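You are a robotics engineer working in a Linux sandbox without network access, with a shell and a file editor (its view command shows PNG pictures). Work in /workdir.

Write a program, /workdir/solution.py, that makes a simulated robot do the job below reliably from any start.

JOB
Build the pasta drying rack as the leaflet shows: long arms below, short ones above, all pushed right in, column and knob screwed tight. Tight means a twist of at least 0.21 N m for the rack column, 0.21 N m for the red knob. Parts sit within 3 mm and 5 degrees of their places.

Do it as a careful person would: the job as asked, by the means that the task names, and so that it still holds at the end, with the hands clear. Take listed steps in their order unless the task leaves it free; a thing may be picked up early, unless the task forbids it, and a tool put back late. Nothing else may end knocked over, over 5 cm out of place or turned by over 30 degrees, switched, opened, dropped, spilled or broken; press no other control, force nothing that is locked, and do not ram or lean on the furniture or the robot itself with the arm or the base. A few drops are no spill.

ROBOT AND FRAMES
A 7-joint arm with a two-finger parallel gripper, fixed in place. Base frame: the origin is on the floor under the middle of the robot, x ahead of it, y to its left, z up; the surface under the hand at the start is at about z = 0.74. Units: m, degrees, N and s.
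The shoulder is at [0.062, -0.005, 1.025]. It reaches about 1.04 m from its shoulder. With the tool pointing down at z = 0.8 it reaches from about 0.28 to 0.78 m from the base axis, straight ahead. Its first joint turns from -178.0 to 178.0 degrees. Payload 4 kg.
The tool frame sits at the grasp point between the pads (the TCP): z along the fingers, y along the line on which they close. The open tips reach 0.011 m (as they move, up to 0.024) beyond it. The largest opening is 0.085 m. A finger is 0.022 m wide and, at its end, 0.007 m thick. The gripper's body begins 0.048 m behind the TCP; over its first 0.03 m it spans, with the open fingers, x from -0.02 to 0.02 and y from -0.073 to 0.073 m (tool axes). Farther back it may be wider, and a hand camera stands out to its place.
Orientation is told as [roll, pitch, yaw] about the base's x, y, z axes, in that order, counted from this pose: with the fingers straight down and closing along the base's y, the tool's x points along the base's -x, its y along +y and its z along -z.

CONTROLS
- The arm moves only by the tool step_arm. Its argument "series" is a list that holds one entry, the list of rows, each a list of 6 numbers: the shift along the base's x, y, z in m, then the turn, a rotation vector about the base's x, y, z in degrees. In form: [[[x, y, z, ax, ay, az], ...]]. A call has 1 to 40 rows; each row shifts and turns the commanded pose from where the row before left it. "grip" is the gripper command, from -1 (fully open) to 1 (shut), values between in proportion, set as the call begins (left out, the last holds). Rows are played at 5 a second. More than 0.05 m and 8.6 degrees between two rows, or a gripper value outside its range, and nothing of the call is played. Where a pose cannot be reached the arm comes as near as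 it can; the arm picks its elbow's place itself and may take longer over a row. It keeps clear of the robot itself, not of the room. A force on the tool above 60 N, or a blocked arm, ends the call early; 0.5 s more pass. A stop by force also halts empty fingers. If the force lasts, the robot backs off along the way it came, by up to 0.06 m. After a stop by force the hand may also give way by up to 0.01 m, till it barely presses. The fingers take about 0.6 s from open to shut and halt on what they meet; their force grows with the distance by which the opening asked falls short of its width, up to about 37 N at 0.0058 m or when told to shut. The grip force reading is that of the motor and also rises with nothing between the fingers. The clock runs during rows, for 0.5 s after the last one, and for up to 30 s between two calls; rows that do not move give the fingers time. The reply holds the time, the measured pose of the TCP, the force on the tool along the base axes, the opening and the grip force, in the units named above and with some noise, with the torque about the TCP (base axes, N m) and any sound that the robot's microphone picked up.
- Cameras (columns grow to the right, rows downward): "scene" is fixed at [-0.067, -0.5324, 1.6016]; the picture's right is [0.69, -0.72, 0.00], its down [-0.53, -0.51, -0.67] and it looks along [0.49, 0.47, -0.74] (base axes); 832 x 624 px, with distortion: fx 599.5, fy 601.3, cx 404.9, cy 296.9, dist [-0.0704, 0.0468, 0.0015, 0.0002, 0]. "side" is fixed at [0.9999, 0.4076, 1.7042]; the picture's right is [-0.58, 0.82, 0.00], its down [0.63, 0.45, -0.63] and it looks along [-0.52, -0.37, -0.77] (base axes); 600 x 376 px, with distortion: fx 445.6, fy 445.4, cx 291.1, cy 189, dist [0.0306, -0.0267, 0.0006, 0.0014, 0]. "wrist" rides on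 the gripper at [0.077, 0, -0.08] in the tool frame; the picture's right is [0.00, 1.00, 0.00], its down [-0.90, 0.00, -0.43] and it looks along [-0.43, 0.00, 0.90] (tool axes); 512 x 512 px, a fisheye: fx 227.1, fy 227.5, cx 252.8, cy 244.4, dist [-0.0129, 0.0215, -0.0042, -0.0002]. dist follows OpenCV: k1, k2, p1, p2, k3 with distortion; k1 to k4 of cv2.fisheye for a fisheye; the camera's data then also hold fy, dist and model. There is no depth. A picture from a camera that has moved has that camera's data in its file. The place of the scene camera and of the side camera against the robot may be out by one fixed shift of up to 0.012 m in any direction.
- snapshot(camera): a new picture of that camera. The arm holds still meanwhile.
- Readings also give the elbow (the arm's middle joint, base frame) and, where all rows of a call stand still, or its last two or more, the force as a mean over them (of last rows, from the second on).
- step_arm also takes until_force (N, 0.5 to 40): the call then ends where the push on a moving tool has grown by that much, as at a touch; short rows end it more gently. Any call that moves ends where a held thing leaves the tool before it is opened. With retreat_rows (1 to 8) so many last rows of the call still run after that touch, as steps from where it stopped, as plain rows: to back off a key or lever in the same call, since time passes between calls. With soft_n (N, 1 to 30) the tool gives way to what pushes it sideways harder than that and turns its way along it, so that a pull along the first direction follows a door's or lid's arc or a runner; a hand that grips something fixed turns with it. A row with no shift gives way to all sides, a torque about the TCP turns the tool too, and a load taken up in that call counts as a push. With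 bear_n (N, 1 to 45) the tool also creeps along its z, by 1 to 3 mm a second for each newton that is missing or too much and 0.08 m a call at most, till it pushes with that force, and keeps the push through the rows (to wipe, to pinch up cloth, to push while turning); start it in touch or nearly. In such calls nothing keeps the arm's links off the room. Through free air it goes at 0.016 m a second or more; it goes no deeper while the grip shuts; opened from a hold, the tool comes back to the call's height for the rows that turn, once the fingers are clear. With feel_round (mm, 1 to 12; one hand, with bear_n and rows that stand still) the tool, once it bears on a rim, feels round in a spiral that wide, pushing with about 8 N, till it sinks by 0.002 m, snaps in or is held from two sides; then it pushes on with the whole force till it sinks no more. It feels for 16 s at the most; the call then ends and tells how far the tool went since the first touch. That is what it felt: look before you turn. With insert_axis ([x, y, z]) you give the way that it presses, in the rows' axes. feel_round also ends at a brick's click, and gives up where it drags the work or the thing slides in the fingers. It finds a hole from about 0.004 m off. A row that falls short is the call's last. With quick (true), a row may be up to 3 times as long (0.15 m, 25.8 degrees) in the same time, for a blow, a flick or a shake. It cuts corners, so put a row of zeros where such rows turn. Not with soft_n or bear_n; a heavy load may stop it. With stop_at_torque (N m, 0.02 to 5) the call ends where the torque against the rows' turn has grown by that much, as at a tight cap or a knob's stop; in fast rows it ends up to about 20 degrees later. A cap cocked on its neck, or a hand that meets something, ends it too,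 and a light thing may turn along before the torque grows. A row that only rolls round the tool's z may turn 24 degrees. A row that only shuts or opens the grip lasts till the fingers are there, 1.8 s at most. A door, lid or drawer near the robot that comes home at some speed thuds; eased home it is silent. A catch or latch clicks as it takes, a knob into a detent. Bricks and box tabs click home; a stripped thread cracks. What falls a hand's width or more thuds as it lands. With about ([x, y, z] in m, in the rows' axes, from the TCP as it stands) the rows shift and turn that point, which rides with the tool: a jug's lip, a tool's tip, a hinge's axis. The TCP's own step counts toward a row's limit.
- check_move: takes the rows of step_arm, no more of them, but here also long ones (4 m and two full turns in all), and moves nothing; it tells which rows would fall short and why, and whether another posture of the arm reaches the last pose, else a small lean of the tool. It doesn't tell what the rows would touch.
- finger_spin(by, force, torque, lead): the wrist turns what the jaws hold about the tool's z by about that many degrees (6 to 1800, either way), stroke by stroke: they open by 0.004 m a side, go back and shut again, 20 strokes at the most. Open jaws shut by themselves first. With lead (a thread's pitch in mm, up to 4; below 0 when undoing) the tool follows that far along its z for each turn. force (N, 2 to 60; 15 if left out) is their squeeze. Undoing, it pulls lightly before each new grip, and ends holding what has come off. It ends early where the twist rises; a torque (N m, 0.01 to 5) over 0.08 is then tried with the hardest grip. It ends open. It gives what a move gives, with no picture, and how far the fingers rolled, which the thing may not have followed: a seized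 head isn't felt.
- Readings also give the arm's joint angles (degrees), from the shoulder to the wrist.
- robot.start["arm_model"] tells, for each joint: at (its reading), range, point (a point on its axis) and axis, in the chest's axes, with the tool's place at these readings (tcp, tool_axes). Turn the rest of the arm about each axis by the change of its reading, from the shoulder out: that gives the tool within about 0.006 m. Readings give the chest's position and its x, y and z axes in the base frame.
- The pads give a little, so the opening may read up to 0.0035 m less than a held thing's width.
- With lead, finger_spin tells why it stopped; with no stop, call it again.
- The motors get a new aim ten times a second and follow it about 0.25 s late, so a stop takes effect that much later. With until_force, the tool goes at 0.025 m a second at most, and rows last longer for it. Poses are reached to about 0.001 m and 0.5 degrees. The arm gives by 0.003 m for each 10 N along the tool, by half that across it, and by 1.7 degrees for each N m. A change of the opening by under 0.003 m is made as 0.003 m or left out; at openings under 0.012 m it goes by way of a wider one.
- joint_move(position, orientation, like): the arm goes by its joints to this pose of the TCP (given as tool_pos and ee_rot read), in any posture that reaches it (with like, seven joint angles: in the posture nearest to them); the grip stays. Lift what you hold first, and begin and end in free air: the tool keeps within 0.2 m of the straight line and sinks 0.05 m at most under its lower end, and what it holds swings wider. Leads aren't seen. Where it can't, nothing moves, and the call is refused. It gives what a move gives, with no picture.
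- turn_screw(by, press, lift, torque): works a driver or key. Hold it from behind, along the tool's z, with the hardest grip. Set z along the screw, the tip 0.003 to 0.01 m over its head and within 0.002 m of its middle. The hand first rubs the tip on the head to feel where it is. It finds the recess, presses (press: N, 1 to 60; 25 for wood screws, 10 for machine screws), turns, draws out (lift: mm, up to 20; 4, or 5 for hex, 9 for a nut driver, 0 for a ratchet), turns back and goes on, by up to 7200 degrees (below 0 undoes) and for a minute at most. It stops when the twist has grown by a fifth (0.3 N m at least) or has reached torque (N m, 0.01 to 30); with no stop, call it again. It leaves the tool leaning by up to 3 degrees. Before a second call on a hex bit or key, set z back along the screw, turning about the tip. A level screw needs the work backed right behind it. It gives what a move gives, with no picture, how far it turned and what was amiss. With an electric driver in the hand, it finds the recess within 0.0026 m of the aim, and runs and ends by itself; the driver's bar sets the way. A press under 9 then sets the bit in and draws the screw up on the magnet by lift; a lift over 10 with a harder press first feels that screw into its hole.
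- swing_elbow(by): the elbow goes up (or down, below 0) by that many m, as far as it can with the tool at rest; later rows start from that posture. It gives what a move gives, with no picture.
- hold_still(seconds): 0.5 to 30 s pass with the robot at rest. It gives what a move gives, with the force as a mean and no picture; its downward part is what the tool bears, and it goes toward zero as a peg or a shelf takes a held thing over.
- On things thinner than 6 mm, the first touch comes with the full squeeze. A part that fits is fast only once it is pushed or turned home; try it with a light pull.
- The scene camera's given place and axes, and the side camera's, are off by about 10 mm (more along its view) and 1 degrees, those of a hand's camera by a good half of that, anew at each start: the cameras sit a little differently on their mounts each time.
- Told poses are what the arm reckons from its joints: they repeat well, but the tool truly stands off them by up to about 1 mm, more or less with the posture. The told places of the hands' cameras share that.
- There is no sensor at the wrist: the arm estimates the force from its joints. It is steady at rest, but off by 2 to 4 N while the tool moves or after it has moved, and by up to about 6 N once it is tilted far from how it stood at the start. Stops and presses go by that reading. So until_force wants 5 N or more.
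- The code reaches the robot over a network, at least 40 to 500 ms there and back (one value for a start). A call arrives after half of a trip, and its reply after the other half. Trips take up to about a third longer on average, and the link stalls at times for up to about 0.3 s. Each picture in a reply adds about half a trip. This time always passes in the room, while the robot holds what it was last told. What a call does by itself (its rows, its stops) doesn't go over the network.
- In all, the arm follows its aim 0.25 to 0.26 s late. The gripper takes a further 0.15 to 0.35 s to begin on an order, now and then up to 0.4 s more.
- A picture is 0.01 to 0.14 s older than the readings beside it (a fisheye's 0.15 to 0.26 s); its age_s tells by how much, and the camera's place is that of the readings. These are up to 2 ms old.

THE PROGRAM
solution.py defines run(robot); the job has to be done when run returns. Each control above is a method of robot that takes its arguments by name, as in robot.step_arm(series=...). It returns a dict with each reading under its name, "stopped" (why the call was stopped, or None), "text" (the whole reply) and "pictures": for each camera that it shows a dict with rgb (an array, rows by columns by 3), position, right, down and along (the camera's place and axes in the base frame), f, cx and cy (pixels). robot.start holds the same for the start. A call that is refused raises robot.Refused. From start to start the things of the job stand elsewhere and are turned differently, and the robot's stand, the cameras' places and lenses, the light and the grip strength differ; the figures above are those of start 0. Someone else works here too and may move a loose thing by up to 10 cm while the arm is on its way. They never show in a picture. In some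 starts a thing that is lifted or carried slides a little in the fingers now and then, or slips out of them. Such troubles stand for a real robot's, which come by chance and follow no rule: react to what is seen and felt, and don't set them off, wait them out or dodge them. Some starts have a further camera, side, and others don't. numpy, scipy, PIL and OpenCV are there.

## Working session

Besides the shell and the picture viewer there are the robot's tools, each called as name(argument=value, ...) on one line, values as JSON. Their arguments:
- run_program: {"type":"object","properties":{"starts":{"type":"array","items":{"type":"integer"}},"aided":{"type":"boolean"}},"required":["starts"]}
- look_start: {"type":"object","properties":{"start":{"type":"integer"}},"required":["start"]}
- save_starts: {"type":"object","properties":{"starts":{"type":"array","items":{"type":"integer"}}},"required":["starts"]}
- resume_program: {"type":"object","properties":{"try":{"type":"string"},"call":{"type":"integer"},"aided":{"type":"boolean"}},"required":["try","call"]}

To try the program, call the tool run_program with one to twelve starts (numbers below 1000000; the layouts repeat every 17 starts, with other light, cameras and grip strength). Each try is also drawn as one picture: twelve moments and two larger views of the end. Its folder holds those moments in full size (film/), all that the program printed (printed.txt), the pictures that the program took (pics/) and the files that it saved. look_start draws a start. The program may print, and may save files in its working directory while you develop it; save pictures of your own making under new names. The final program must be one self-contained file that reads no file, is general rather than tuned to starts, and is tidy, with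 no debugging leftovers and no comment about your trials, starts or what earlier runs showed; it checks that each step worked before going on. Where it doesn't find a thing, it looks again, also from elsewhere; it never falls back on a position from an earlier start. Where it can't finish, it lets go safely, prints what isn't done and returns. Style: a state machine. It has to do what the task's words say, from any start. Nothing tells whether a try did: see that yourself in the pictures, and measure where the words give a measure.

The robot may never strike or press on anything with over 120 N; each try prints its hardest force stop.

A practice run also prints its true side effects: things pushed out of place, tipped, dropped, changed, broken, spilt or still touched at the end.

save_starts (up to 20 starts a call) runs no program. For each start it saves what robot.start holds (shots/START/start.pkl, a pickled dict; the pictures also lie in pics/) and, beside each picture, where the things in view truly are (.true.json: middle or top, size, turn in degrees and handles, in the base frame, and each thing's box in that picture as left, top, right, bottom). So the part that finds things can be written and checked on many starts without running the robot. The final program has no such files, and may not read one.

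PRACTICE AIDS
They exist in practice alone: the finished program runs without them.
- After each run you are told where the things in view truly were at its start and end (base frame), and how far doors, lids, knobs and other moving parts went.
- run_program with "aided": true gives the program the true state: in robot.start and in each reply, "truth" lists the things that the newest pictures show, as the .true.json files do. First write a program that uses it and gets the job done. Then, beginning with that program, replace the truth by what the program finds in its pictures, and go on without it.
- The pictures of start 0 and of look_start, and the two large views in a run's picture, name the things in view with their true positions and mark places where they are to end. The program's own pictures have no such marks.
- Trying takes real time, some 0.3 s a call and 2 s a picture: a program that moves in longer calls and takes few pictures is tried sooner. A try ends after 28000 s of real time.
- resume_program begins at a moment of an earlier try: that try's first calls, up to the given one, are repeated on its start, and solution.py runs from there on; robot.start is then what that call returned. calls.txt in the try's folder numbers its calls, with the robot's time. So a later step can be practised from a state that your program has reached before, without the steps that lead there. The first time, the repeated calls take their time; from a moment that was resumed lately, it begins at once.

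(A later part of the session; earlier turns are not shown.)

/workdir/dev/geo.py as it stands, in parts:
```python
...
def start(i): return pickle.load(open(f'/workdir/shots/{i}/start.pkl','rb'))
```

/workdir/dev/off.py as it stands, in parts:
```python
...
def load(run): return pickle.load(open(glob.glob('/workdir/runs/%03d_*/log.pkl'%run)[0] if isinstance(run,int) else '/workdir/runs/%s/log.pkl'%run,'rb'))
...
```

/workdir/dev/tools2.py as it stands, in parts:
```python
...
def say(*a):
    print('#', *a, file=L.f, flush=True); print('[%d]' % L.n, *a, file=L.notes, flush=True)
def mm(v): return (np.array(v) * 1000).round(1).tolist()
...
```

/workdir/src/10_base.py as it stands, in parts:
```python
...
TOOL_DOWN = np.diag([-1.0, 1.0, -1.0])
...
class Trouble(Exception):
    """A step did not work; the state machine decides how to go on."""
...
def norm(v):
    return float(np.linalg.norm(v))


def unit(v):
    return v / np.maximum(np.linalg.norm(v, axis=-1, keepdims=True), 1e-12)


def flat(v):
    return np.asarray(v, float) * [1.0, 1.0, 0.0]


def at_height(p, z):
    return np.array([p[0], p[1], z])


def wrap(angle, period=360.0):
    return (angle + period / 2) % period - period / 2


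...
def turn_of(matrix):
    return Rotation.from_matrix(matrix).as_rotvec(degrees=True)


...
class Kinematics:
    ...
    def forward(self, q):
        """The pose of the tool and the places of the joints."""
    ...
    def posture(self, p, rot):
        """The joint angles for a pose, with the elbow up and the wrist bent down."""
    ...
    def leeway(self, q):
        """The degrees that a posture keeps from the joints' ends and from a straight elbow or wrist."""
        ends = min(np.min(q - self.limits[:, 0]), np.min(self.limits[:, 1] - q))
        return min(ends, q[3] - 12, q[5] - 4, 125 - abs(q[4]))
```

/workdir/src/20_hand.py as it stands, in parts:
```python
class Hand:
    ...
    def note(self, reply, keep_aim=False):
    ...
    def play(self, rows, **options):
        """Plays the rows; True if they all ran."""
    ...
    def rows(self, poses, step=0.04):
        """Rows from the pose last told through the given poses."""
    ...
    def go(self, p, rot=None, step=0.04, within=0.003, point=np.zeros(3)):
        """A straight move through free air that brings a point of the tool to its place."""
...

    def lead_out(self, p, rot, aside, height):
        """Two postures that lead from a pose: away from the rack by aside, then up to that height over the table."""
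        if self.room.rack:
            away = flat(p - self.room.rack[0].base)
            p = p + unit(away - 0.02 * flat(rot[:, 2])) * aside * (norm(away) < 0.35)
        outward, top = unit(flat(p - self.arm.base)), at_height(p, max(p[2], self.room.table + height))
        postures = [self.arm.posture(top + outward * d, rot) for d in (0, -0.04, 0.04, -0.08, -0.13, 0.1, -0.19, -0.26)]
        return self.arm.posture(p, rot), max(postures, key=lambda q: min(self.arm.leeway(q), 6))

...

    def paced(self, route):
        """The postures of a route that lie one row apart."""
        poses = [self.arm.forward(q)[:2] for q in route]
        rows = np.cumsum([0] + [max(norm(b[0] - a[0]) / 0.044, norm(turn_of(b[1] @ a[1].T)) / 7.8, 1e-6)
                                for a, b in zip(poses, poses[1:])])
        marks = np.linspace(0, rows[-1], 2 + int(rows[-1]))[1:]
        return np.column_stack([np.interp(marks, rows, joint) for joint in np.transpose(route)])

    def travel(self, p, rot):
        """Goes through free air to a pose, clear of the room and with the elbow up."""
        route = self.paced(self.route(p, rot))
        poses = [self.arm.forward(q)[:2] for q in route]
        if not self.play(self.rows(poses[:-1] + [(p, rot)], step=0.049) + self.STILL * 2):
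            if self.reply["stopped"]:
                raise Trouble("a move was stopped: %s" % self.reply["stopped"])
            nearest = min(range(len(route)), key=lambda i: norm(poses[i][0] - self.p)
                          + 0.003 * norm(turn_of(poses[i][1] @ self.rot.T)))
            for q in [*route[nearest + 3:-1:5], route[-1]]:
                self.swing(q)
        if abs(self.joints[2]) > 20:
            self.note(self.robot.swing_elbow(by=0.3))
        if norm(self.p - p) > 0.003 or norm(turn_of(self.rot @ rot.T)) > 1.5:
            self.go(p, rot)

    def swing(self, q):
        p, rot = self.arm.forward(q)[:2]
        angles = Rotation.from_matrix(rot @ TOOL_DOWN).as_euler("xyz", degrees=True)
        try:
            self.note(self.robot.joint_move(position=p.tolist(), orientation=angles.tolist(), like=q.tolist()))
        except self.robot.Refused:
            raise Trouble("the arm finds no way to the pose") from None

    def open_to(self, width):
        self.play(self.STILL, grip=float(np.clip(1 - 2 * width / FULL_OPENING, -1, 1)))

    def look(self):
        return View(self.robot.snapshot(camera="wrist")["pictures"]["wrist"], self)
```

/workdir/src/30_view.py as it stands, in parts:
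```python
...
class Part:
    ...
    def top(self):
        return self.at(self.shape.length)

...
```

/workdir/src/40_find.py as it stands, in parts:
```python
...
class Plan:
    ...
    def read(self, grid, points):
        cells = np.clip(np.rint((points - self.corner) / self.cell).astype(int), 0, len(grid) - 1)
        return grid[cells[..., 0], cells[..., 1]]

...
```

```bash
cd /workdir && python3 -c "
import pickle
s=pickle.load(open('shots/1/start.pkl','rb'))
print(s['arm_model'])
print(s['text'][:1500])
"; ls shots/1 shots/1/pics; cat shots/1/pics/000_scene.true.json | head -c 2500
```

```text
{'at': [36.76, 38.22, 79.55, 93.39, -38.03, 80.83, -132.85], 'range': [[-175.0, 175.0], [-126.0, 126.0], [-175.0, 175.0], [2.0, 145.0], [-175.0, 175.0], [-117.0, 117.0], [-175.0, 175.0]], 'point': [[0.06, 0.0, -0.1284], [0.0632, -0.0043, 0.0], [0.1713, 0.0685, 0.1653], [0.2788, 0.1503, 0.3267], [0.4222, 0.0034, 0.2898], [0.4935, -0.0731, 0.273], [0.4937, -0.0731, 0.1056]], 'axis': [[0.0, 0.0, 1.0], [-0.5985, 0.8011, 0.0], [-0.4956, -0.3703, -0.7857], [0.5105, 0.6077, -0.6084], [-0.6722, 0.7232, 0.1584], [0.7325, 0.6808, -0.0001], [-0.0006, 0.0008, 1.0]], 'slides': [False, False, False, False, False, False, False], 'tcp': [0.4938, -0.0732, -0.0365], 'tool_axes': [[-1.0, -0.001, -0.0006], [-0.001, 1.0, -0.0008], [0.0006, -0.0008, -1.0]]}
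t: 0.0
tool_pos: [0.4938, -0.0732, 0.9883]
ee_rot: [0.0, 0.0, 0.1]
wrist_force: [0.0, 0.0, 0.0]
torque: [0.0, 0.0, 0.0]
opening: 0.0853
finger_force: 0.2
joint angles: [36.8, 38.2, 79.6, 93.4, -38.0, 80.8, -132.9]
elbow: [0.279, 0.15, 1.351]
chest position: [-0.0, 0.0001, 1.0248]
chest axes: [[1.0, 0.0004, 0.0], [-0.0004, 1.0, 0.0], [0.0, 0.0, 1.0]]
shots/1:
pics
start.pkl

shots/1/pics:
000_scene.json
000_scene.png
000_scene.true.json
000_side.json
000_side.png
000_side.true.json
000_wrist.json
000_wrist.png
000_wrist.true.json
{"time_s": 0.0, "things": [{"name": "marble foot", "centre": [0.492, 0.412, 0.768], "size": [0.18, 0.18, 0.057], "yaw": -80.0, "tilt": 0, "foot_top_z": [0.74, 0.797], "box": [342, 276, 459, 372]}, {"name": "dark foot collar", "centre": [0.699, 0.102, 0.749], "size": [0.054, 0.054, 0.018], "yaw": 42.0, "tilt": 0, "foot_top_z": [0.74, 0.758], "box": [578, 242, 611, 268]}, {"name": "large hub", "centre": [0.533, 0.011, 0.752], "size": [0.058, 0.058, 0.024], "yaw": -18.0, "tilt": 0, "foot_top_z": [0.74, 0.764], "box": [640, 310, 681, 347]}, {"name": "long rack arm", "centre": [0.2, 0.678, 0.758], "size": [0.012, 0.012, 0.165], "yaw": -79.0, "tilt": 90, "foot_top_z": [0.752, 0.764], "box": [155, 409, 183, 524]}, {"name": "long rack arm", "centre": [0.208, 0.641, 0.758], "size": [0.012, 0.012, 0.165], "yaw": -79.0, "tilt": 90, "foot_top_z": [0.752, 0.764], "box": [186, 407, 211, 522]}, {"name": "long rack arm", "centre": [0.215, 0.604, 0.758], "size": [0.012, 0.012, 0.165], "yaw": -79.0, "tilt": 90, "foot_top_z": [0.752, 0.764], "box": [217, 407, 239, 520]}, {"name": "long rack arm", "centre": [0.223, 0.567, 0.758], "size": [0.012, 0.012, 0.165], "yaw": -79.0, "tilt": 90, "foot_top_z": [0.752, 0.764], "box": [248, 405, 266, 518]}, {"name": "long rack arm",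 "centre": [0.23, 0.529, 0.758], "size": [0.012, 0.012, 0.165], "yaw": -79.0, "tilt": 90, "foot_top_z": [0.752, 0.764], "box": [280, 403, 294, 516]}, {"name": "long rack arm", "centre": [0.238, 0.492, 0.758], "size": [0.012, 0.012, 0.165], "yaw": -79.0, "tilt": 90, "foot_top_z": [0.752, 0.764], "box": [311, 402, 321, 515]}, {"name": "spacer sleeve", "centre": [0.855, 0.289, 0.758], "size": [0.027, 0.026, 0.036], "yaw": -39.0, "tilt": 0, "foot_top_z": [0.74, 0.776], "box": [482, 174, 498, 198]}, {"name": "small hub", "centre": [0.645, 0.041, 0.752], "size": [0.048, 0.048, 0.024], "yaw": -171.0, "tilt": 0, "foot_top_z": [0.74, 0.764], "box": [618, 263, 650, 292]}, {"name": "short rack arm", "centre": [0.551, 0.216, 0.758], "size": [0.012, 0.012, 0.115], "yaw": -16.0, "tilt": 90, "foot_top_z": [0.752, 0.764], "box": [493, 291, 565, 318]}, {"name": "short rack arm", "centre": [0.588, 0.206, 0.758], "size": [0.012, 0.012, 0.115], "yaw": -16.0, "tilt": 90, "foot_top_z": [0.752, 0.764], "box": [500, 276, 571, 303]}, {"name": "short rack arm", "centre": [0.624, 0.195, 0.758], "size": [0.012, 0.012, 0.115], "yaw": -16.0, "tilt": 90, "foot_top_z": [0.752, 0.764], "box": [507, 262, 576, 288]}, {"name": "short rack arm", "
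```

```bash
cd /workdir && for r in runs/01[2-7]*; do echo $r $(wc -l < $r/trace.txt); done; sed -n 1,40p runs/012_start7/trace.txt | cut -c1-260; python3 - <<'E'
import pickle
s=pickle.load(open('/workdir/shots/1/start.pkl','rb'))
print(s.keys())
E
```

```text
runs/012_start7 100
runs/013_start7 57
runs/014_start7 3
runs/015_start7 9
runs/016_start7 31
runs/017_start7 111
112 swing_elbow {'by': 0.3} -> t 328.2 [0.4875, 0.2209, 0.9647] [0.0, -0.1, 28.4] F [0.6, -0.2, -0.4] T [0.04, 0.02, -0.19] op 0.0156 0.1 q [44, 28, 26, 87, -13, 68, -168] out of reach, approached as far as the arm can: row 1
113 step_arm {'series': (6, [0.0, 0.0, 0.0, 0.0, 0.0, 120.0])} -> t 331.1 [0.4872, 0.2215, 0.9644] [0.0, 0.2, 148.0] F [0.8, -0.4, 0.4] T [0.01, 0.12, -0.22] op 0.0156 0.1 q [-8, 43, -65, 85, 39, 78, -92] 
114 step_arm {'series': (1, [-1.7, -0.3, -10.3, 0.0, 0.0, 0.0])} -> t 332.9 [0.4866, 0.2208, 0.9543] [0.1, 0.1, 148.0] F [1.3, 0.2, 1.4] T [0.28, 0.07, -0.16] op 0.0156 0.0 q [-8, 43, -64, 86, 40, 76, -92] 
115 step_arm {'series': (3, [0.0, 0.0, 0.0, 0.0, 0.0, -6.0])} -> t 334.2 [0.4865, 0.221, 0.9546] [0.0, 0.2, 142.0] F [0.9, 0.8, -0.3] T [0.03, 0.22, -0.17] op 0.0156 0.1 q [-7, 42, -63, 86, 38, 75, -97] 
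# free [0.03, 0.22, -0.17]
116 step_arm {'series': (3, [0.0, 0.0, 0.0, 0.0, 0.0, -6.0])} -> t 335.6 [0.4864, 0.2204, 0.9542] [0.1, 0.2, 136.1] F [0.6, 0.7, 0.9] T [-0.09, 0.05, -0.06] op 0.0156 0.1 q [-7, 41, -61, 86, 37, 75, -102] 
# free [-0.09, 0.05, -0.06]
117 step_arm {'series': (3, [0.0, 0.0, 0.0, 0.0, 0.0, -6.0])} -> t 337.0 [0.486, 0.2207, 0.9542] [0.1, 0.2, 130.2] F [1.3, 1.1, -0.2] T [-0.06, 0.14, -0.18] op 0.0156 0.1 q [-6, 41, -60, 86, 36, 74, -108] 
# free [-0.06, 0.14, -0.18]
118 step_arm {'series': (1, [0.0, 0.0, 0.0, 0.0, 0.0, 0.0]), 'grip': 1.0} -> t 338.4 [0.4865, 0.2212, 0.9545] [0.0, 0.2, 130.3] F [2.8, 1.8, 0.1] T [0.08, 0.17, -0.17] op 0.0101 42.9 q [-6, 41, -60, 86, 37, 74, -108] mean force: [2.26, 1.51, 0.1]
119 snapshot {'camera': 'scene'}  pic 0
# gripped 0.0101 42.9 yaw 130.3 T [0.08, 0.17, -0.17] F [2.8 1.8 0.1] col 48.0 [0.487, 0.221, 0.885] foot -57.0 None None
120 step_arm {'series': (2, [0.0, 0.0, 0.0, 0.0, 0.0, -3.0])} -> t 340.0 [0.4863, 0.2214, 0.9545] [-0.1, 0.1, 127.3] F [4.0, 1.3, -0.6] T [0.02, 0.33, -0.09] op 0.0101 42.8 q [-6, 41, -60, 86, 36, 74, -110] 
121 snapshot {'camera': 'scene'}  pic 1
# roll yaw 127.3 T [0.02, 0.33, -0.09] F [ 4.   1.3 -0.6] col 48.0 [0.487, 0.221, 0.885] foot -57.0 None None
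122 step_arm {'series': (2, [0.0, 0.0, 0.0, 0.0, 0.0, -3.0])} -> t 341.7 [0.4863, 0.2216, 0.9545] [-0.1, 0.1, 124.5] F [1.8, 1.5, -0.1] T [-0.08, -0.04, -0.05] op 0.0101 43.2 q [-6, 40, -59, 86, 35, 74, -113] 
123 snapshot {'camera': 'scene'}  pic 2
# roll yaw 124.5 T [-0.08, -0.04, -0.05] F [ 1.8  1.5 -0.1] col 48.0 [0.487, 0.221, 0.885] foot -57.0 None None
124 step_arm {'series': (2, [0.0, 0.0, 0.0, 0.0, 0.0, -3.0])} -> t 343.3 [0.4864, 0.2217, 0.9545] [-0.1, 0.0, 121.7] F [2.9, 2.7, -0.2] T [-0.21, 0.29, 0.01] op 0.0101 42.4 q [-5, 40, -58, 86, 35, 73, -115] 
125 snapshot {'camera': 'scene'}  pic 3
# roll yaw 121.7 T [-0.21, 0.29, 0.01] F [ 2.9  2.7 -0.2] col 48.0 [0.487, 0.221, 0.885] foot -57.0 None None
126 step_arm {'series': (2, [0.0, 0.0, 0.0, 0.0, 0.0, -3.0])} -> t 344.9 [0.4865, 0.2219, 0.9545] [0.0, -0.2, 118.6] F [2.2, 1.3, 0.6] T [0.2, 0.1, 0.22] op 0.0101 42.3 q [-5, 40, -57, 86, 34, 73, -117] 
127 snapshot {'camera': 'scene'}  pic 4
# roll yaw 118.6 T [0.2, 0.1, 0.22] F [2.2 1.3 0.6] col 47.0 [0.487, 0.221, 0.885] foot -57.0 None None
128 step_arm {'series': (2, [0.0, 0.0, 0.0, 0.0, 0.0, -3.0])} -> t 346.6 [0.4865, 0.2219, 0.9545] [-0.1, -0.1, 115.6] F [2.7, 2.6, 0.6] T [0.14, 0.26, -0.11] op 0.0101 42.0 q [-5, 39, -56, 86, 33, 72, -120] 
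129 snapshot {'camera': 'scene'}  pic 5
# roll yaw 115.6 T [0.14, 0.26, -0.11] F [2.7 2.6 0.6] col 47.0 [0.487, 0.221, 0.885] foot -57.0 None None
130 step_arm {'series': (2, [0.0, 0.0, 0.0, 0.0, 0.0, -3.0])} -> t 348.3 [0.4867, 0.2218, 0.9545] [0.0, -0.3, 112.4] F [2.9, 2.2, 0.1] T [0.02, 0.38, -0.22] op 0.0101 42.7 q [-4, 39, -55, 86, 32, 72, -122] 
131 snapshot {'camera': 'scene'}  pic 6
# roll yaw 112.4 T [0.02, 0.38, -0.22] F [2.9 2.2 0.1] col 47.0 [0.487, 0.221, 0.885] foot -57.0 None None
132 step_arm {'series': (2, [0.0, 0.0, 0.0, 0.0, 0.0, -3.0])} -> t 349.9 [0.4868, 0.2219, 0.9545] [0.0, -0.2, 109.6] F [1.1, 1.7, 0.1] T [0.32, 0.09, 0.05] op 0.0101 43.1 q [-4, 38, -54, 86, 32, 72, -125] 
133 snapshot {'camera': 'scene'}  pic 7
# roll yaw 109.6 T [0.32, 0.09, 0.05] F [1.1 1.7 0.1] col 47.0 [0.487, 0.221, 0.885] foot -57.0 None None
134 step_arm {'series': (2, [0.0, 0.0, 0.0, 0.0, 0.0, -3.0])} -> t 351.6 [0.4869, 0.2221, 0.9545] [0.0, -0.2, 106.3] F [2.6, 3.0, -0.2] T [0.11, 0.34, 0.0] op 0.0101 43.4 q [-4, 38, -54, 86, 32, 72, -128] 
135 snapshot {'camera': 'scene'}  pic 8
# roll yaw 106.3 T [0.11, 0.34, 0.0] F [ 2.6  3.  -0.2] col 47.0 [0.487, 0.221, 0.885] foot -57.0 None None
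136 step_arm {'series': (15, [0.0, 0.0, 0.0, 0.0, 0.0, -30.0])} -> t 355.8 [0.4877, 0.2212, 0.9544] [0.0, -0.3, 76.6] F [3.7, 3.3, -0.1] T [0.06, 0.13, -0.13] op 0.0101 42.9 q [-1, 36, -46, 86, 26, 70, -153] 
137 snapshot {'camera': 'scene'}  pic 9
# roll30 yaw 76.6 T [0.06, 0.13, -0.13] F [ 3.7  3.3 -0.1] col 47.0 [0.487, 0.221, 0.885] foot -57.0 None None
138 step_arm {'series': (1, [0.0, 0.0, 0.0, 0.0, 0.0, 0.0]), 'grip': 0.2941176470588236} -> t 358.0 [0.4877, 0.2212, 0.9544] [0.0, -0.3, 76.6] F [-0.2, 0.4, -0.2] T [0.02, 0.14, -0.21] op 0.03 0.1 q [-1, 36, -46, 86, 26, 70, -153] mean force: [0.01, 0.67, -0.1
dict_keys(['stopped', 'text', 't', 'tool_pos', 'ee_rot', 'wrist_force', 'torque', 'opening', 'finger_force', 'joint angles', 'elbow', 'chest position', 'chest axes', 'pictures', 'arm_model'])
```

```bash
cd /workdir && cut -c1-250 runs/013_start7/trace.txt | grep -v snapshot | head -40; grep -H swing_elbow runs/01[89]*/trace.txt | cut -c1-260 | head -12
```

```text
178 step_arm {'series': (6, [0.0, 0.0, 0.0, -0.0, -0.0, 40.0])} -> t 410.7 [0.4817, 0.2145, 0.8695] [-0.2, 45.1, -86.8] F [1.4, 0.5, 1.7] T [-0.05, 0.37, -0.11] op 0.0597 0.1 q [-6, 39, -8, 108, -55, 52, 136] 
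179 step_arm {'series': (3, [5.1, -89.9, 20.0, 0.0, 0.0, 0.0])} -> t 412.8 [0.4867, 0.125, 0.8899] [0.0, 45.1, -86.8] F [1.4, 0.6, 0.7] T [0.05, 0.23, 0.01] op 0.0597 0.1 q [-15, 38, -5, 105, -48, 62, 137] 
180 step_arm {'series': (2, [0.0, 0.0, 59.9, 0.0, 0.0, 0.0])} -> t 414.0 [0.4863, 0.1255, 0.9501] [0.1, 45.0, -86.8] F [0.9, 0.6, 0.1] T [0.08, 0.29, -0.07] op 0.0597 0.1 q [-15, 32, -4, 102, -45, 68, 130] 
181 step_arm {'series': (1, [0.0, 0.0, 0.0, 0.0, 0.0, 0.0]), 'grip': -0.9294117647058824} -> t 416.2 [0.4872, 0.125, 0.95] [0.1, 45.1, -86.8] F [1.3, 1.0, -0.2] T [-0.19, 0.39, 0.0] op 0.0827 0.1 q [-14, 32, -3, 102, -46, 69, 130] mean force: [1.72, 
182 check_move {'series': (9, [-106.9, -196.4, -147.2, -5.0, 1.2, -33.2])} every row is in reach 
183 step_arm {'series': (6, [-106.9, -196.4, -50.0, -5.0, 1.2, -33.2])} -> t 418.7 [0.3789, -0.0721, 0.9002] [0.1, 40.2, -120.4] F [1.3, 1.8, 0.3] T [-0.15, 0.24, -0.18] op 0.0827 0.1 q [-41, 24, 9, 127, -50, 59, 148] 
184 step_arm {'series': (1, [1.2, 0.7, -0.2, -0.1, 0.2, 0.5])} -> t 419.7 [0.3809, -0.0709, 0.8993] [0.1, 40.1, -119.7] F [0.0, 1.1, 1.5] T [-0.32, 0.25, -0.15] op 0.0827 0.1 q [-41, 24, 9, 126, -50, 59, 148] 
185 step_arm {'series': (3, [-0.3, -0.1, -97.0, -0.0, 0.0, -0.1])} -> t 421.2 [0.3805, -0.0704, 0.8029] [-0.4, 39.8, -119.9] F [0.9, 1.0, 2.7] T [-0.12, 0.39, -0.03] op 0.0827 0.0 q [-43, 40, 6, 129, -63, 48, 167] 
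186 step_arm {'series': (2, [0.0, 0.0, 0.0, 0.0, 0.0, 0.0])} -> t 422.4 [0.3806, -0.0704, 0.8033] [-0.3, 39.7, -119.8] F [1.1, 1.0, 2.7] T [-0.11, 0.4, -0.02] op 0.0827 0.0 q [-43, 40, 6, 129, -63, 48, 167] mean force: [1.09, 1.02, 2.66]
# large hub [381.1, -68.5, 739.5] 1.0
188 step_arm {'series': (2, [-1.1, -0.8, -39.0, 0.0, 0.0, 0.0])} -> t 424.1 [0.3798, -0.0715, 0.7642] [-0.3, 39.8, -119.8] F [1.9, 1.3, 1.5] T [-0.09, 0.45, 0.06] op 0.0827 0.0 q [-45, 46, 4, 129, -68, 44, 175] 
189 step_arm {'series': (1, [0.0, 0.0, 0.0, 0.0, 0.0, 0.0]), 'grip': 1.0} -> t 426.2 [0.3799, -0.0715, 0.7642] [-0.3, 39.7, -119.8] F [1.9, 1.2, 2.0] T [-0.11, 0.42, 0.17] op 0.0577 42.7 q [-45, 46, 4, 129, -68, 44, 175] mean force: [1.68, 1.2, 1.98]
# gripped 0.0577
190 step_arm {'series': (2, [0.0, 0.0, 30.0, 0.0, 0.0, 0.0])} -> t 427.4 [0.3792, -0.0716, 0.7938] [-0.3, 39.7, -119.8] F [1.0, 0.4, -0.5] T [-0.08, 0.03, -0.02] op 0.0577 43.0 q [-44, 41, 6, 129, -64, 47, 168] 
# held [-0.8, -0.2, -0.7] [-0.0003 -0.0001  1.    ] 0.5492957746478874
# CKPT 191 hub held
192 step_arm {'series': (3, [0.0, 0.0, 106.1, 0.0, 0.0, 0.0])} -> t 429.2 [0.3791, -0.0716, 0.9006] [-0.3, 39.6, -119.8] F [1.2, -0.2, -0.7] T [0.07, 0.15, 0.03] op 0.0577 42.7 q [-41, 24, 9, 126, -49, 59, 147] 
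193 joint_move {} -> t 431.6 [0.379, -0.0714, 1.0604] [-0.3, 39.8, -119.7] F [1.2, 0.7, -1.0] T [0.04, 0.17, -0.18] op 0.0577 42.4 q [-49, 7, -1, 110, -38, 80, 121] 
194 joint_move {} -> t 445.9 [0.4833, 0.2217, 1.0545] [-0.5, 39.6, 134.9] F [2.2, -2.9, -1.1] T [0.27, 0.07, -0.13] op 0.0577 43.0 q [51, 23, -1, 89, 41, 77, -110] 
195 step_arm {'series': (1, [0.0, 0.3, -38.0, -0.2, 0.0, -0.2])} -> t 446.8 [0.4832, 0.2219, 1.0158] [-0.2, 39.8, 134.9] F [1.9, -0.5, -1.0] T [-0.18, 0.35, -0.16] op 0.0577 42.5 q [52, 26, 0, 93, 42, 72, -114] 
196 step_arm {'series': (2, [0.0, 0.0, 0.0, 0.0, 0.0, 0.0])} -> t 448.0 [0.4832, 0.222, 1.0158] [-0.1, 39.7, 134.9] F [2.3, -0.9, -0.8] T [-0.05, 0.38, -0.18] op 0.0577 42.6 q [52, 26, 0, 93, 42, 73, -114] mean force: [2.32, -0.82, -0.79]
# foot [0.0, 0.0, 0.0] 0.0 large hub [-1.5, -0.2, 253.0] [0.0019 0.0022 1.    ] 0.7285714285714285
198 step_arm {'series': (1, [1.4, 0.2, -3.4, 0.0, 0.0, 0.0])} -> t 449.4 [0.4851, 0.2223, 1.0131] [-0.1, 39.7, 134.9] F [0.9, -0.2, 0.5] T [0.08, 0.33, -0.21] op 0.0577 43.3 q [52, 26, 0, 93, 42, 72, -114] 
# CKPT 198 large hub over rod
199 step_arm {'series': (27, [-0.1, -0.1, -106.1, 0.0, 0.0, 0.0]), 'until_force': 8} -> t 452.4 [0.4844, 0.2219, 0.9797] [-0.1, 39.6, 134.9] F [0.8, -1.4, 1.1] T [-0.03, 0.16, -0.16] op 0.0577 42.2 q [52, 28, 0, 96, 43, 68, -118] stopped in row 11: t
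# down [-0.3, -0.2, 216.9] [ 0.8 -1.4  1.1]
# TRUE large hub [0.487, 0.22, 0.968] yaw 113.0 tilt 3 [0.954, 0.982] {}
202 step_arm {'series': (1, [0.0, 0.0, 0.0, 0.0, 0.0, 0.0]), 'grip': -0.8823529411764706} -> t 454.6 [0.4854, 0.2226, 0.9796] [-0.1, 39.6, 134.9] F [2.0, -1.2, 1.0] T [0.1, 0.37, -0.23] op 0.08 0.1 q [52, 28, 0, 96, 43, 68, -118] mean force: [1.18, -
203 step_arm {'series': (2, [-42.5, 42.4, 30.0, 0.0, 0.0, 0.0])} -> t 456.0 [0.4422, 0.265, 1.0103] [-0.2, 39.6, 134.9] F [1.5, -0.2, -1.2] T [-0.21, 0.05, -0.45] op 0.08 0.0 q [58, 28, -2, 91, 40, 77, -119] 
204 step_arm {'series': (2, [0.0, 0.0, 0.0, 0.0, 0.0, 0.0])} -> t 457.2 [0.4425, 0.2645, 1.0099] [-0.1, 39.6, 134.9] F [1.4, -0.2, -1.3] T [-0.22, 0.04, -0.43] op 0.08 0.0 q [58, 28, -1, 91, 40, 77, -119] mean force: [1.39, -0.24, -1.15]
# CKPT 205 hub on
206 step_arm {'series': (1, [0.0, 0.0, 20.1, 0.0, 0.0, 0.0])} -> t 458.6 [0.4419, 0.2652, 1.03] [-0.1, 39.5, 134.9] F [1.0, -1.3, -3.5] T [-0.26, -0.11, -0.12] op 0.08 0.0 q [58, 26, -2, 89, 40, 80, -117] 
207 joint_move {} -> t 469.0 [0.4627, 0.2509, 1.0504] [0.2, -30.0, -53.1] F [2.3, 0.0, -1.3] T [-0.1, 0.23, -0.24] op 0.08 0.0 q [49, 26, -2, 80, 30, 83, 70] 
208 step_arm {'series': (4, [0.1, -0.5, -140.6, 0.0, 0.0, 0.0])} -> t 470.6 [0.463, 0.2498, 0.9095] [0.0, -30.2, -52.7] F [1.8, 0.3, -0.3] T [-0.26, 0.13, -0.17] op 0.08 0.1 q [49, 34, -1, 94, 34, 64, 58] 
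209 step_arm {'series': (2, [0.0, 0.0, 0.0, 0.0, 0.0, 0.0])} -> t 471.7 [0.4627, 0.2498, 0.9096] [0.1, -30.1, -52.7] F [1.0, -0.1, -0.4] T [-0.17, 0.0, -0.03] op 0.08 0.0 q [49, 34, -1, 94, 34, 64, 58] mean force: [1.02, -0.11, -0.38]
211 step_arm {'series': (4, [-0.1, 0.2, 140.3, 0.0, 0.0, 0.0])} -> t 473.7 [0.4625, 0.2498, 1.0508] [0.2, -29.9, -52.7] F [2.1, -0.7, -1.6] T [-0.02, 0.16, -0.25] op 0.08 0.1 q [49, 26, -2, 80, 30, 83, 70] 
212 joint_move {} -> t 475.7 [0.4663, 0.2461, 1.0499] [0.1, -9.8, -52.8] F [0.5, 0.5, -0.4] T [0.08, 0.06, 0.09] op 0.08 0.1 q [37, 23, 0, 78, 10, 80, 88] 
213 step_arm {'series': (3, [-0.4, 0.2, -127.6, 0.0, 0.0, 0.0])} -> t 477.0 [0.4663, 0.2468, 0.9226] [0.1, -9.9, -52.7] F [2.3, 0.9, 0.7] T [-0.12, 0.23, -0.26] op 0.08 0.1 q [37, 29, -1, 92, 12, 59, 83] 
214 step_arm {'series': (2, [0.0, 0.0, 0.0, 0.0, 0.0, 0.0])} -> t 478.2 [0.4661, 0.2465, 0.9225] [0.1, -9.9, -52.7] F [1.8, 0.8, 0.3] T [-0.07, 0.17, -0.26] op 0.08 0.0 q [37, 29, -1, 93, 12, 59, 83] mean force: [1.77, 0.89, 0.27]
216 step_arm {'series': (3, [-0.1, -0.1, 127.6, 0.0, 0.0, 0.0])} -> t 480.2 [0.4658, 0.2463, 1.05] [0.2, -9.8, -52.8] F [-0.1, 1.0, 0.1] T [-0.3, 0.19, -0.1] op 0.08 0.0 q [37, 23, -1, 78, 10, 79, 88] 
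runs/018_start17/trace.txt:3 swing_elbow {'by': 0.3} -> t 9.5 [0.2502, 0.4081, 1.0699] [0.1, 10.1, -115.1] F [-1.2, 0.9, -1.8] T [-0.2, -0.08, -0.25] op 0.0853 0.1 q [58, 12, -8, 89, 2, 69, -2] out of reach, approached as far as the arm can: row 1
runs/018_start17/trace.txt:8 swing_elbow {'by': 0.3} -> t 15.6 [0.5079, -0.0393, 1.0699] [-0.1, 10.0, 175.1] F [-0.6, 0.2, 0.3] T [-0.15, 0.1, -0.22] op 0.0853 0.0 q [14, 12, 24, 90, -6, 69, 6] out of reach, approached as far as the arm can: row 1
runs/018_start17/trace.txt:11 swing_elbow {'by': 0.3} -> t 19.1 [0.4051, -0.2894, 1.0702] [-0.1, 9.9, 139.9] F [-0.6, -0.2, 0.2] T [-0.07, 0.02, -0.13] op 0.0853 0.1 q [-11, 13, 38, 90, -10, 70, 10] out of reach, approached as far as the arm can: row 1
runs/018_start17/trace.txt:14 swing_elbow {'by': 0.3} -> t 23.6 [0.2954, -0.3218, 0.9479] [0.1, 0.1, -130.0] F [-0.5, 0.1, -0.1] T [-0.05, 0.16, -0.27] op 0.0853 0.2 q [-36, 19, 23, 104, -9, 58, 113] out of reach, approached as far as the arm can: row 1
runs/018_start17/trace.txt:19 swing_elbow {'by': 0.3} -> t 29.9 [0.2867, -0.3723, 0.81] [0.0, 10.0, -179.5] F [-0.4, 1.1, -1.6] T [-0.32, 0.03, -0.36] op 0.0853 0.1 q [-57, 34, 12, 112, -29, 34, 91] out of reach, approached as far as the arm can: row 1
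runs/018_start17/trace.txt:22 swing_elbow {'by': 0.3} -> t 39.5 [0.3197, -0.2946, 0.8102] [0.3, 39.8, 40.5] F [0.4, -0.4, -1.5] T [-0.24, 0.32, -0.22] op 0.0853 0.0 q [-18, 44, 6, 107, 38, 55, -146] out of reach, approached as far as the arm can: row 1
runs/018_start18/trace.txt:3 swing_elbow {'by': 0.3} -> t 5.2 [0.2497, 0.4075, 1.0701] [0.1, 10.0, -114.8] F [-3.3, -0.8, -0.9] T [0.29, -0.68, 0.04] op 0.0853 0.0 q [82, 12, 21, 90, -5, 69, 5] out of reach, approached as far as the arm can: row 1
runs/018_start18/trace.txt:6 swing_elbow {'by': 0.3} -> t 8.8 [0.4497, 0.2252, 1.0701] [-0.1, 10.3, -150.1] F [-2.3, 0.0, -1.2] T [-0.2, -0.21, -0.13] op 0.0853 0.1 q [58, 13, 36, 90, -9, 69, 9] out of reach, approached as far as the arm can: row 1
runs/018_start18/trace.txt:9 swing_elbow {'by': 0.3} -> t 13.0 [0.5081, -0.0386, 1.0698] [0.2, 9.7, 174.8] F [-1.4, -0.2, -2.2] T [0.01, -0.39, -0.08] op 0.0853 0.0 q [17, 13, 28, 90, -7, 70, 6] out of reach, approached as far as the arm can: row 1
runs/018_start18/trace.txt:12 swing_elbow {'by': 0.3} -> t 16.6 [0.4046, -0.2894, 1.07] [-0.3, 10.0, 140.1] F [-1.3, 0.2, -0.2] T [-0.14, -0.32, -0.06] op 0.0853 0.0 q [-8, 14, 41, 90, -11, 70, 11] out of reach, approached as far as the arm can: row 1
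runs/018_start18/trace.txt:21 swing_elbow {'by': 0.3} -> t 35.7 [0.5308, 0.0181, 0.8101] [-0.1, 40.2, 111.1] F [0.8, -1.0, -1.0] T [0.05, -0.13, 0.18] op 0.0853 0.1 q [40, 46, 19, 107, 43, 41, -131] out of reach, approached as far as the arm can: row 1
runs/018_start19/trace.txt:7 swing_elbow {'by': 0.3} -> t 10.4 [0.5084, -0.039, 1.0702] [0.1, 9.9, 174.9] F [-1.0, 1.1, -0.3] T [-0.12, 0.02, -0.07] op 0.0852 0.0 q [16, 12, 27, 90, -7, 69, 6] out of reach, approached as far as the arm can: row 1
```

```bash
cd /workdir && cut -c1-330 runs/012_start7/trace.txt | grep -v snapshot | sed -n '38,80p' | sed 's/step_arm//; s/series//' | awk '{print substr($0,1,215)}' | grep -E '^#|stop' 
```

```text
# free [-0.21, 0.15, -0.07]
# free [0.08, 0.36, -0.07]
# free [-0.11, 0.19, -0.03]
# CKPT 149 round wood
# gripped 0.0281 yaw -91.0 T [-0.11, 0.37, -0.14] F [ 3.5  0.  -0.1] col 47.0 [0.487, 0.221, 0.885] foot -57.0 None None
# swing yaw -93.6 T [-0.05, 0.44, -0.04] F [4.4 0.7 2.4] col 46.0 [0.487, 0.221, 0.885] foot -57.0 None None
# swing yaw -96.2 T [0.0, 0.13, -0.01] F [3.7 0.1 2.4] col 45.0 [0.487, 0.221, 0.885] foot -57.0 None None
# swing yaw -99.4 T [0.04, 0.1, 0.06] F [6.2 0.8 2.4] col 44.0 [0.487, 0.221, 0.885] foot -57.0 None None
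# swing yaw -102.1 T [-0.18, 0.35, 0.26] F [6.6 1.  2.7] col 43.0 [0.487, 0.221, 0.885] foot -57.0 None None
# swing yaw -104.8 T [-0.05, 0.41, 0.47] F [6.9 1.4 1.1] col 41.0 [0.487, 0.221, 0.885] foot -57.0 None None
# swing yaw -108.2 T [-0.09, 0.47, 0.5] F [7.5 1.3 4. ] col 40.0 [0.487, 0.221, 0.885] foot -57.0 None None
# swing yaw -111.1 T [-0.04, 0.59, 0.71] F [8.  0.3 1.7] col 39.0 [0.487, 0.22, 0.885] foot -58.0 None None
# swing yaw -114.6 T [0.25, 0.7, 0.53] F [ 7.  -0.5  1.5] col 38.0 [0.487, 0.22, 0.885] foot -58.0 None None
# swing yaw -117.2 T [-0.17, 0.28, 0.25] F [7.5 2.1 1.2] col 38.0 [0.487, 0.22, 0.885] foot -58.0 None None
# swing yaw -120.1 T [0.17, 0.36, 0.24] F [6.6 1.1 1.2] col 38.0 [0.487, 0.22, 0.885] foot -58.0 None None
# swing yaw -123.3 T [0.18, 0.22, 0.24] F [7.5 1.5 0.7] col 38.0 [0.487, 0.22, 0.885] foot -58.0 None None
# swing yaw -126.2 T [0.45, 0.22, 0.44] F [7.8 1.5 0.6] col 38.0 [0.487, 0.22, 0.885] foot -58.0 None None
# open yaw -126.5 T [0.28, 0.15, 0.13] F [ 1.3 -0.7  0.3] col 38.0 [0.487, 0.22, 0.885] foot -58.0 None None
# CKPT 177 wood hard
```

```bash
cd /workdir && python3 - <<'E'
import re
def sub(path, old, new):
    s=open(path).read(); assert s.count(old)==1, (path, old[:50], s.count(old)); open(path,'w').write(s.replace(old,new))
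sub('src/10_base.py','''        return min(ends, q[3] - 12, q[5] - 4, 125 - abs(q[4]))
''','''        return min(ends, q[3] - 12, q[5] - 4, 125 - abs(q[4]))

    @staticmethod
    def eased(q, end):
        """A posture near q whose joints are in their easy range, or no farther out of it than those of end."""
        low, high = np.array([[-160, -110, -9, 32, -105, 22, -150], [160, 110, 9, 126, 105, 97, 150]])
        easy = np.clip(q, np.minimum(low, end), np.maximum(high, end))
        easy[1] -= 0.43 * (easy[3] - q[3])
        return easy
''')
s=open('src/20_hand.py').read()
a=s.index('    def lead_out('); b=s.index('    def paced(')
s=s[:a]+'''    def lead_out(self, q, aside, height):
        """Two postures that lead from one: away from the rack by aside, then up to that height over the table."""
        p, rot = self.arm.forward(q)[:2]
        if self.room.rack:
            away = flat(p - self.room.rack[0].base)
            p = p + unit(away - 0.02 * flat(rot[:, 2])) * aside * (norm(away) < 0.35)
        places = p, at_height(p, max(p[2], self.room.table + height))
        return [self.arm.eased(q + wrap(self.arm.posture(place, rot) - q), q) for place in places]

    def route(self, p, rot):
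        """Postures that lead to a pose: straight there if that is clear, or else round the rack and over the top."""
        first, last = self.arm.posture(self.aim_p, self.aim_rot), self.arm.posture(p, rot)
        first, routes = self.joints + wrap(first - self.joints), []
        for height, aside in product((0.0, 0.11, 0.18, 0.25, 0.32, 0.38, 0.44), (0.0, 0.06, 0.12)):
            corners = [first, *self.lead_out(first, aside, height), *self.lead_out(last, aside, height)[::-1], last]
            route = [first] + [a + (b - a) * t for a, b in zip(corners, corners[1:])
                               for t in np.linspace(0, 1, 2 + int(np.abs(b - a).max() / 3))[1:]]
            gaps = np.array([self.gaps(q, low=True) for q in route])
            gone = np.r_[0, np.cumsum(np.abs(np.diff(route, axis=0)).max(1))][:, None]
            near_ends = np.minimum(gaps[0] + 0.001 * gone, gaps[-1] + 0.001 * (gone[-1] - gone)) - 0.004
            wanted = np.minimum(np.minimum(gaps[0], gaps[-1]).clip(0.008, 0.028), near_ends)
            routes.append((min(np.min(gaps - wanted), 0.0), route))
            if routes[-1][0] == 0:
                break
        say("   route", len(routes), mm(max(r[0] for r in routes))) if routes[-1][0] < 0 else None  # DEV
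        return max(routes, key=lambda r: r[0])[1]

'''+s[b:]
a=s.index('    def travel('); b=s.index('    def open_to(')
s=s[:a]+'''    def travel(self, p, rot):
        """Goes through free air to a pose, clear of the room and with the elbow up."""
        for attempt in range(4):
            route = self.paced(self.route(p, rot))
            if attempt == 2:
                self.swing(route[min(4, len(route) - 1)])
                continue
            poses = [self.arm.forward(q)[:2] for q in route[:-1]] + [(p, rot)]
            arrived = self.play(self.rows(poses, step=0.049) + self.STILL * 2)
            if self.reply["stopped"]:
                raise Trouble("a move was stopped: %s" % self.reply["stopped"])
            if not arrived or abs(self.joints[2]) > min(20, max(self.arm.leeway(route[-1]), 8)):
                self.note(self.robot.swing_elbow(by=0.3))
            if arrived:
                break
            say("   fell short", attempt, self.joints)  # DEV
        else:
            raise Trouble("the arm finds no way to the pose")
        if norm(self.p - p) > 0.003 or norm(turn_of(self.rot @ rot.T)) > 1.5:
            self.go(p, rot)

    def swing(self, q):
        """Changes to a posture by the joints."""
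        p, rot = self.arm.forward(q)[:2]
        angles = Rotation.from_matrix(rot @ TOOL_DOWN).as_euler("xyz", degrees=True)
        try:
            self.note(self.robot.joint_move(position=p.tolist(), orientation=angles.tolist(), like=q.tolist()))
        except self.robot.Refused:
            raise Trouble("the arm finds no way to the pose") from None

'''+s[b:]
open('src/20_hand.py','w').write(s)
E
grep -l joint_move runs/01[89]*/trace.txt; grep -h -B1 joint_move runs/01[89]*/trace.txt | cut -c1-420 | head -20
```

```text
(no output)
```

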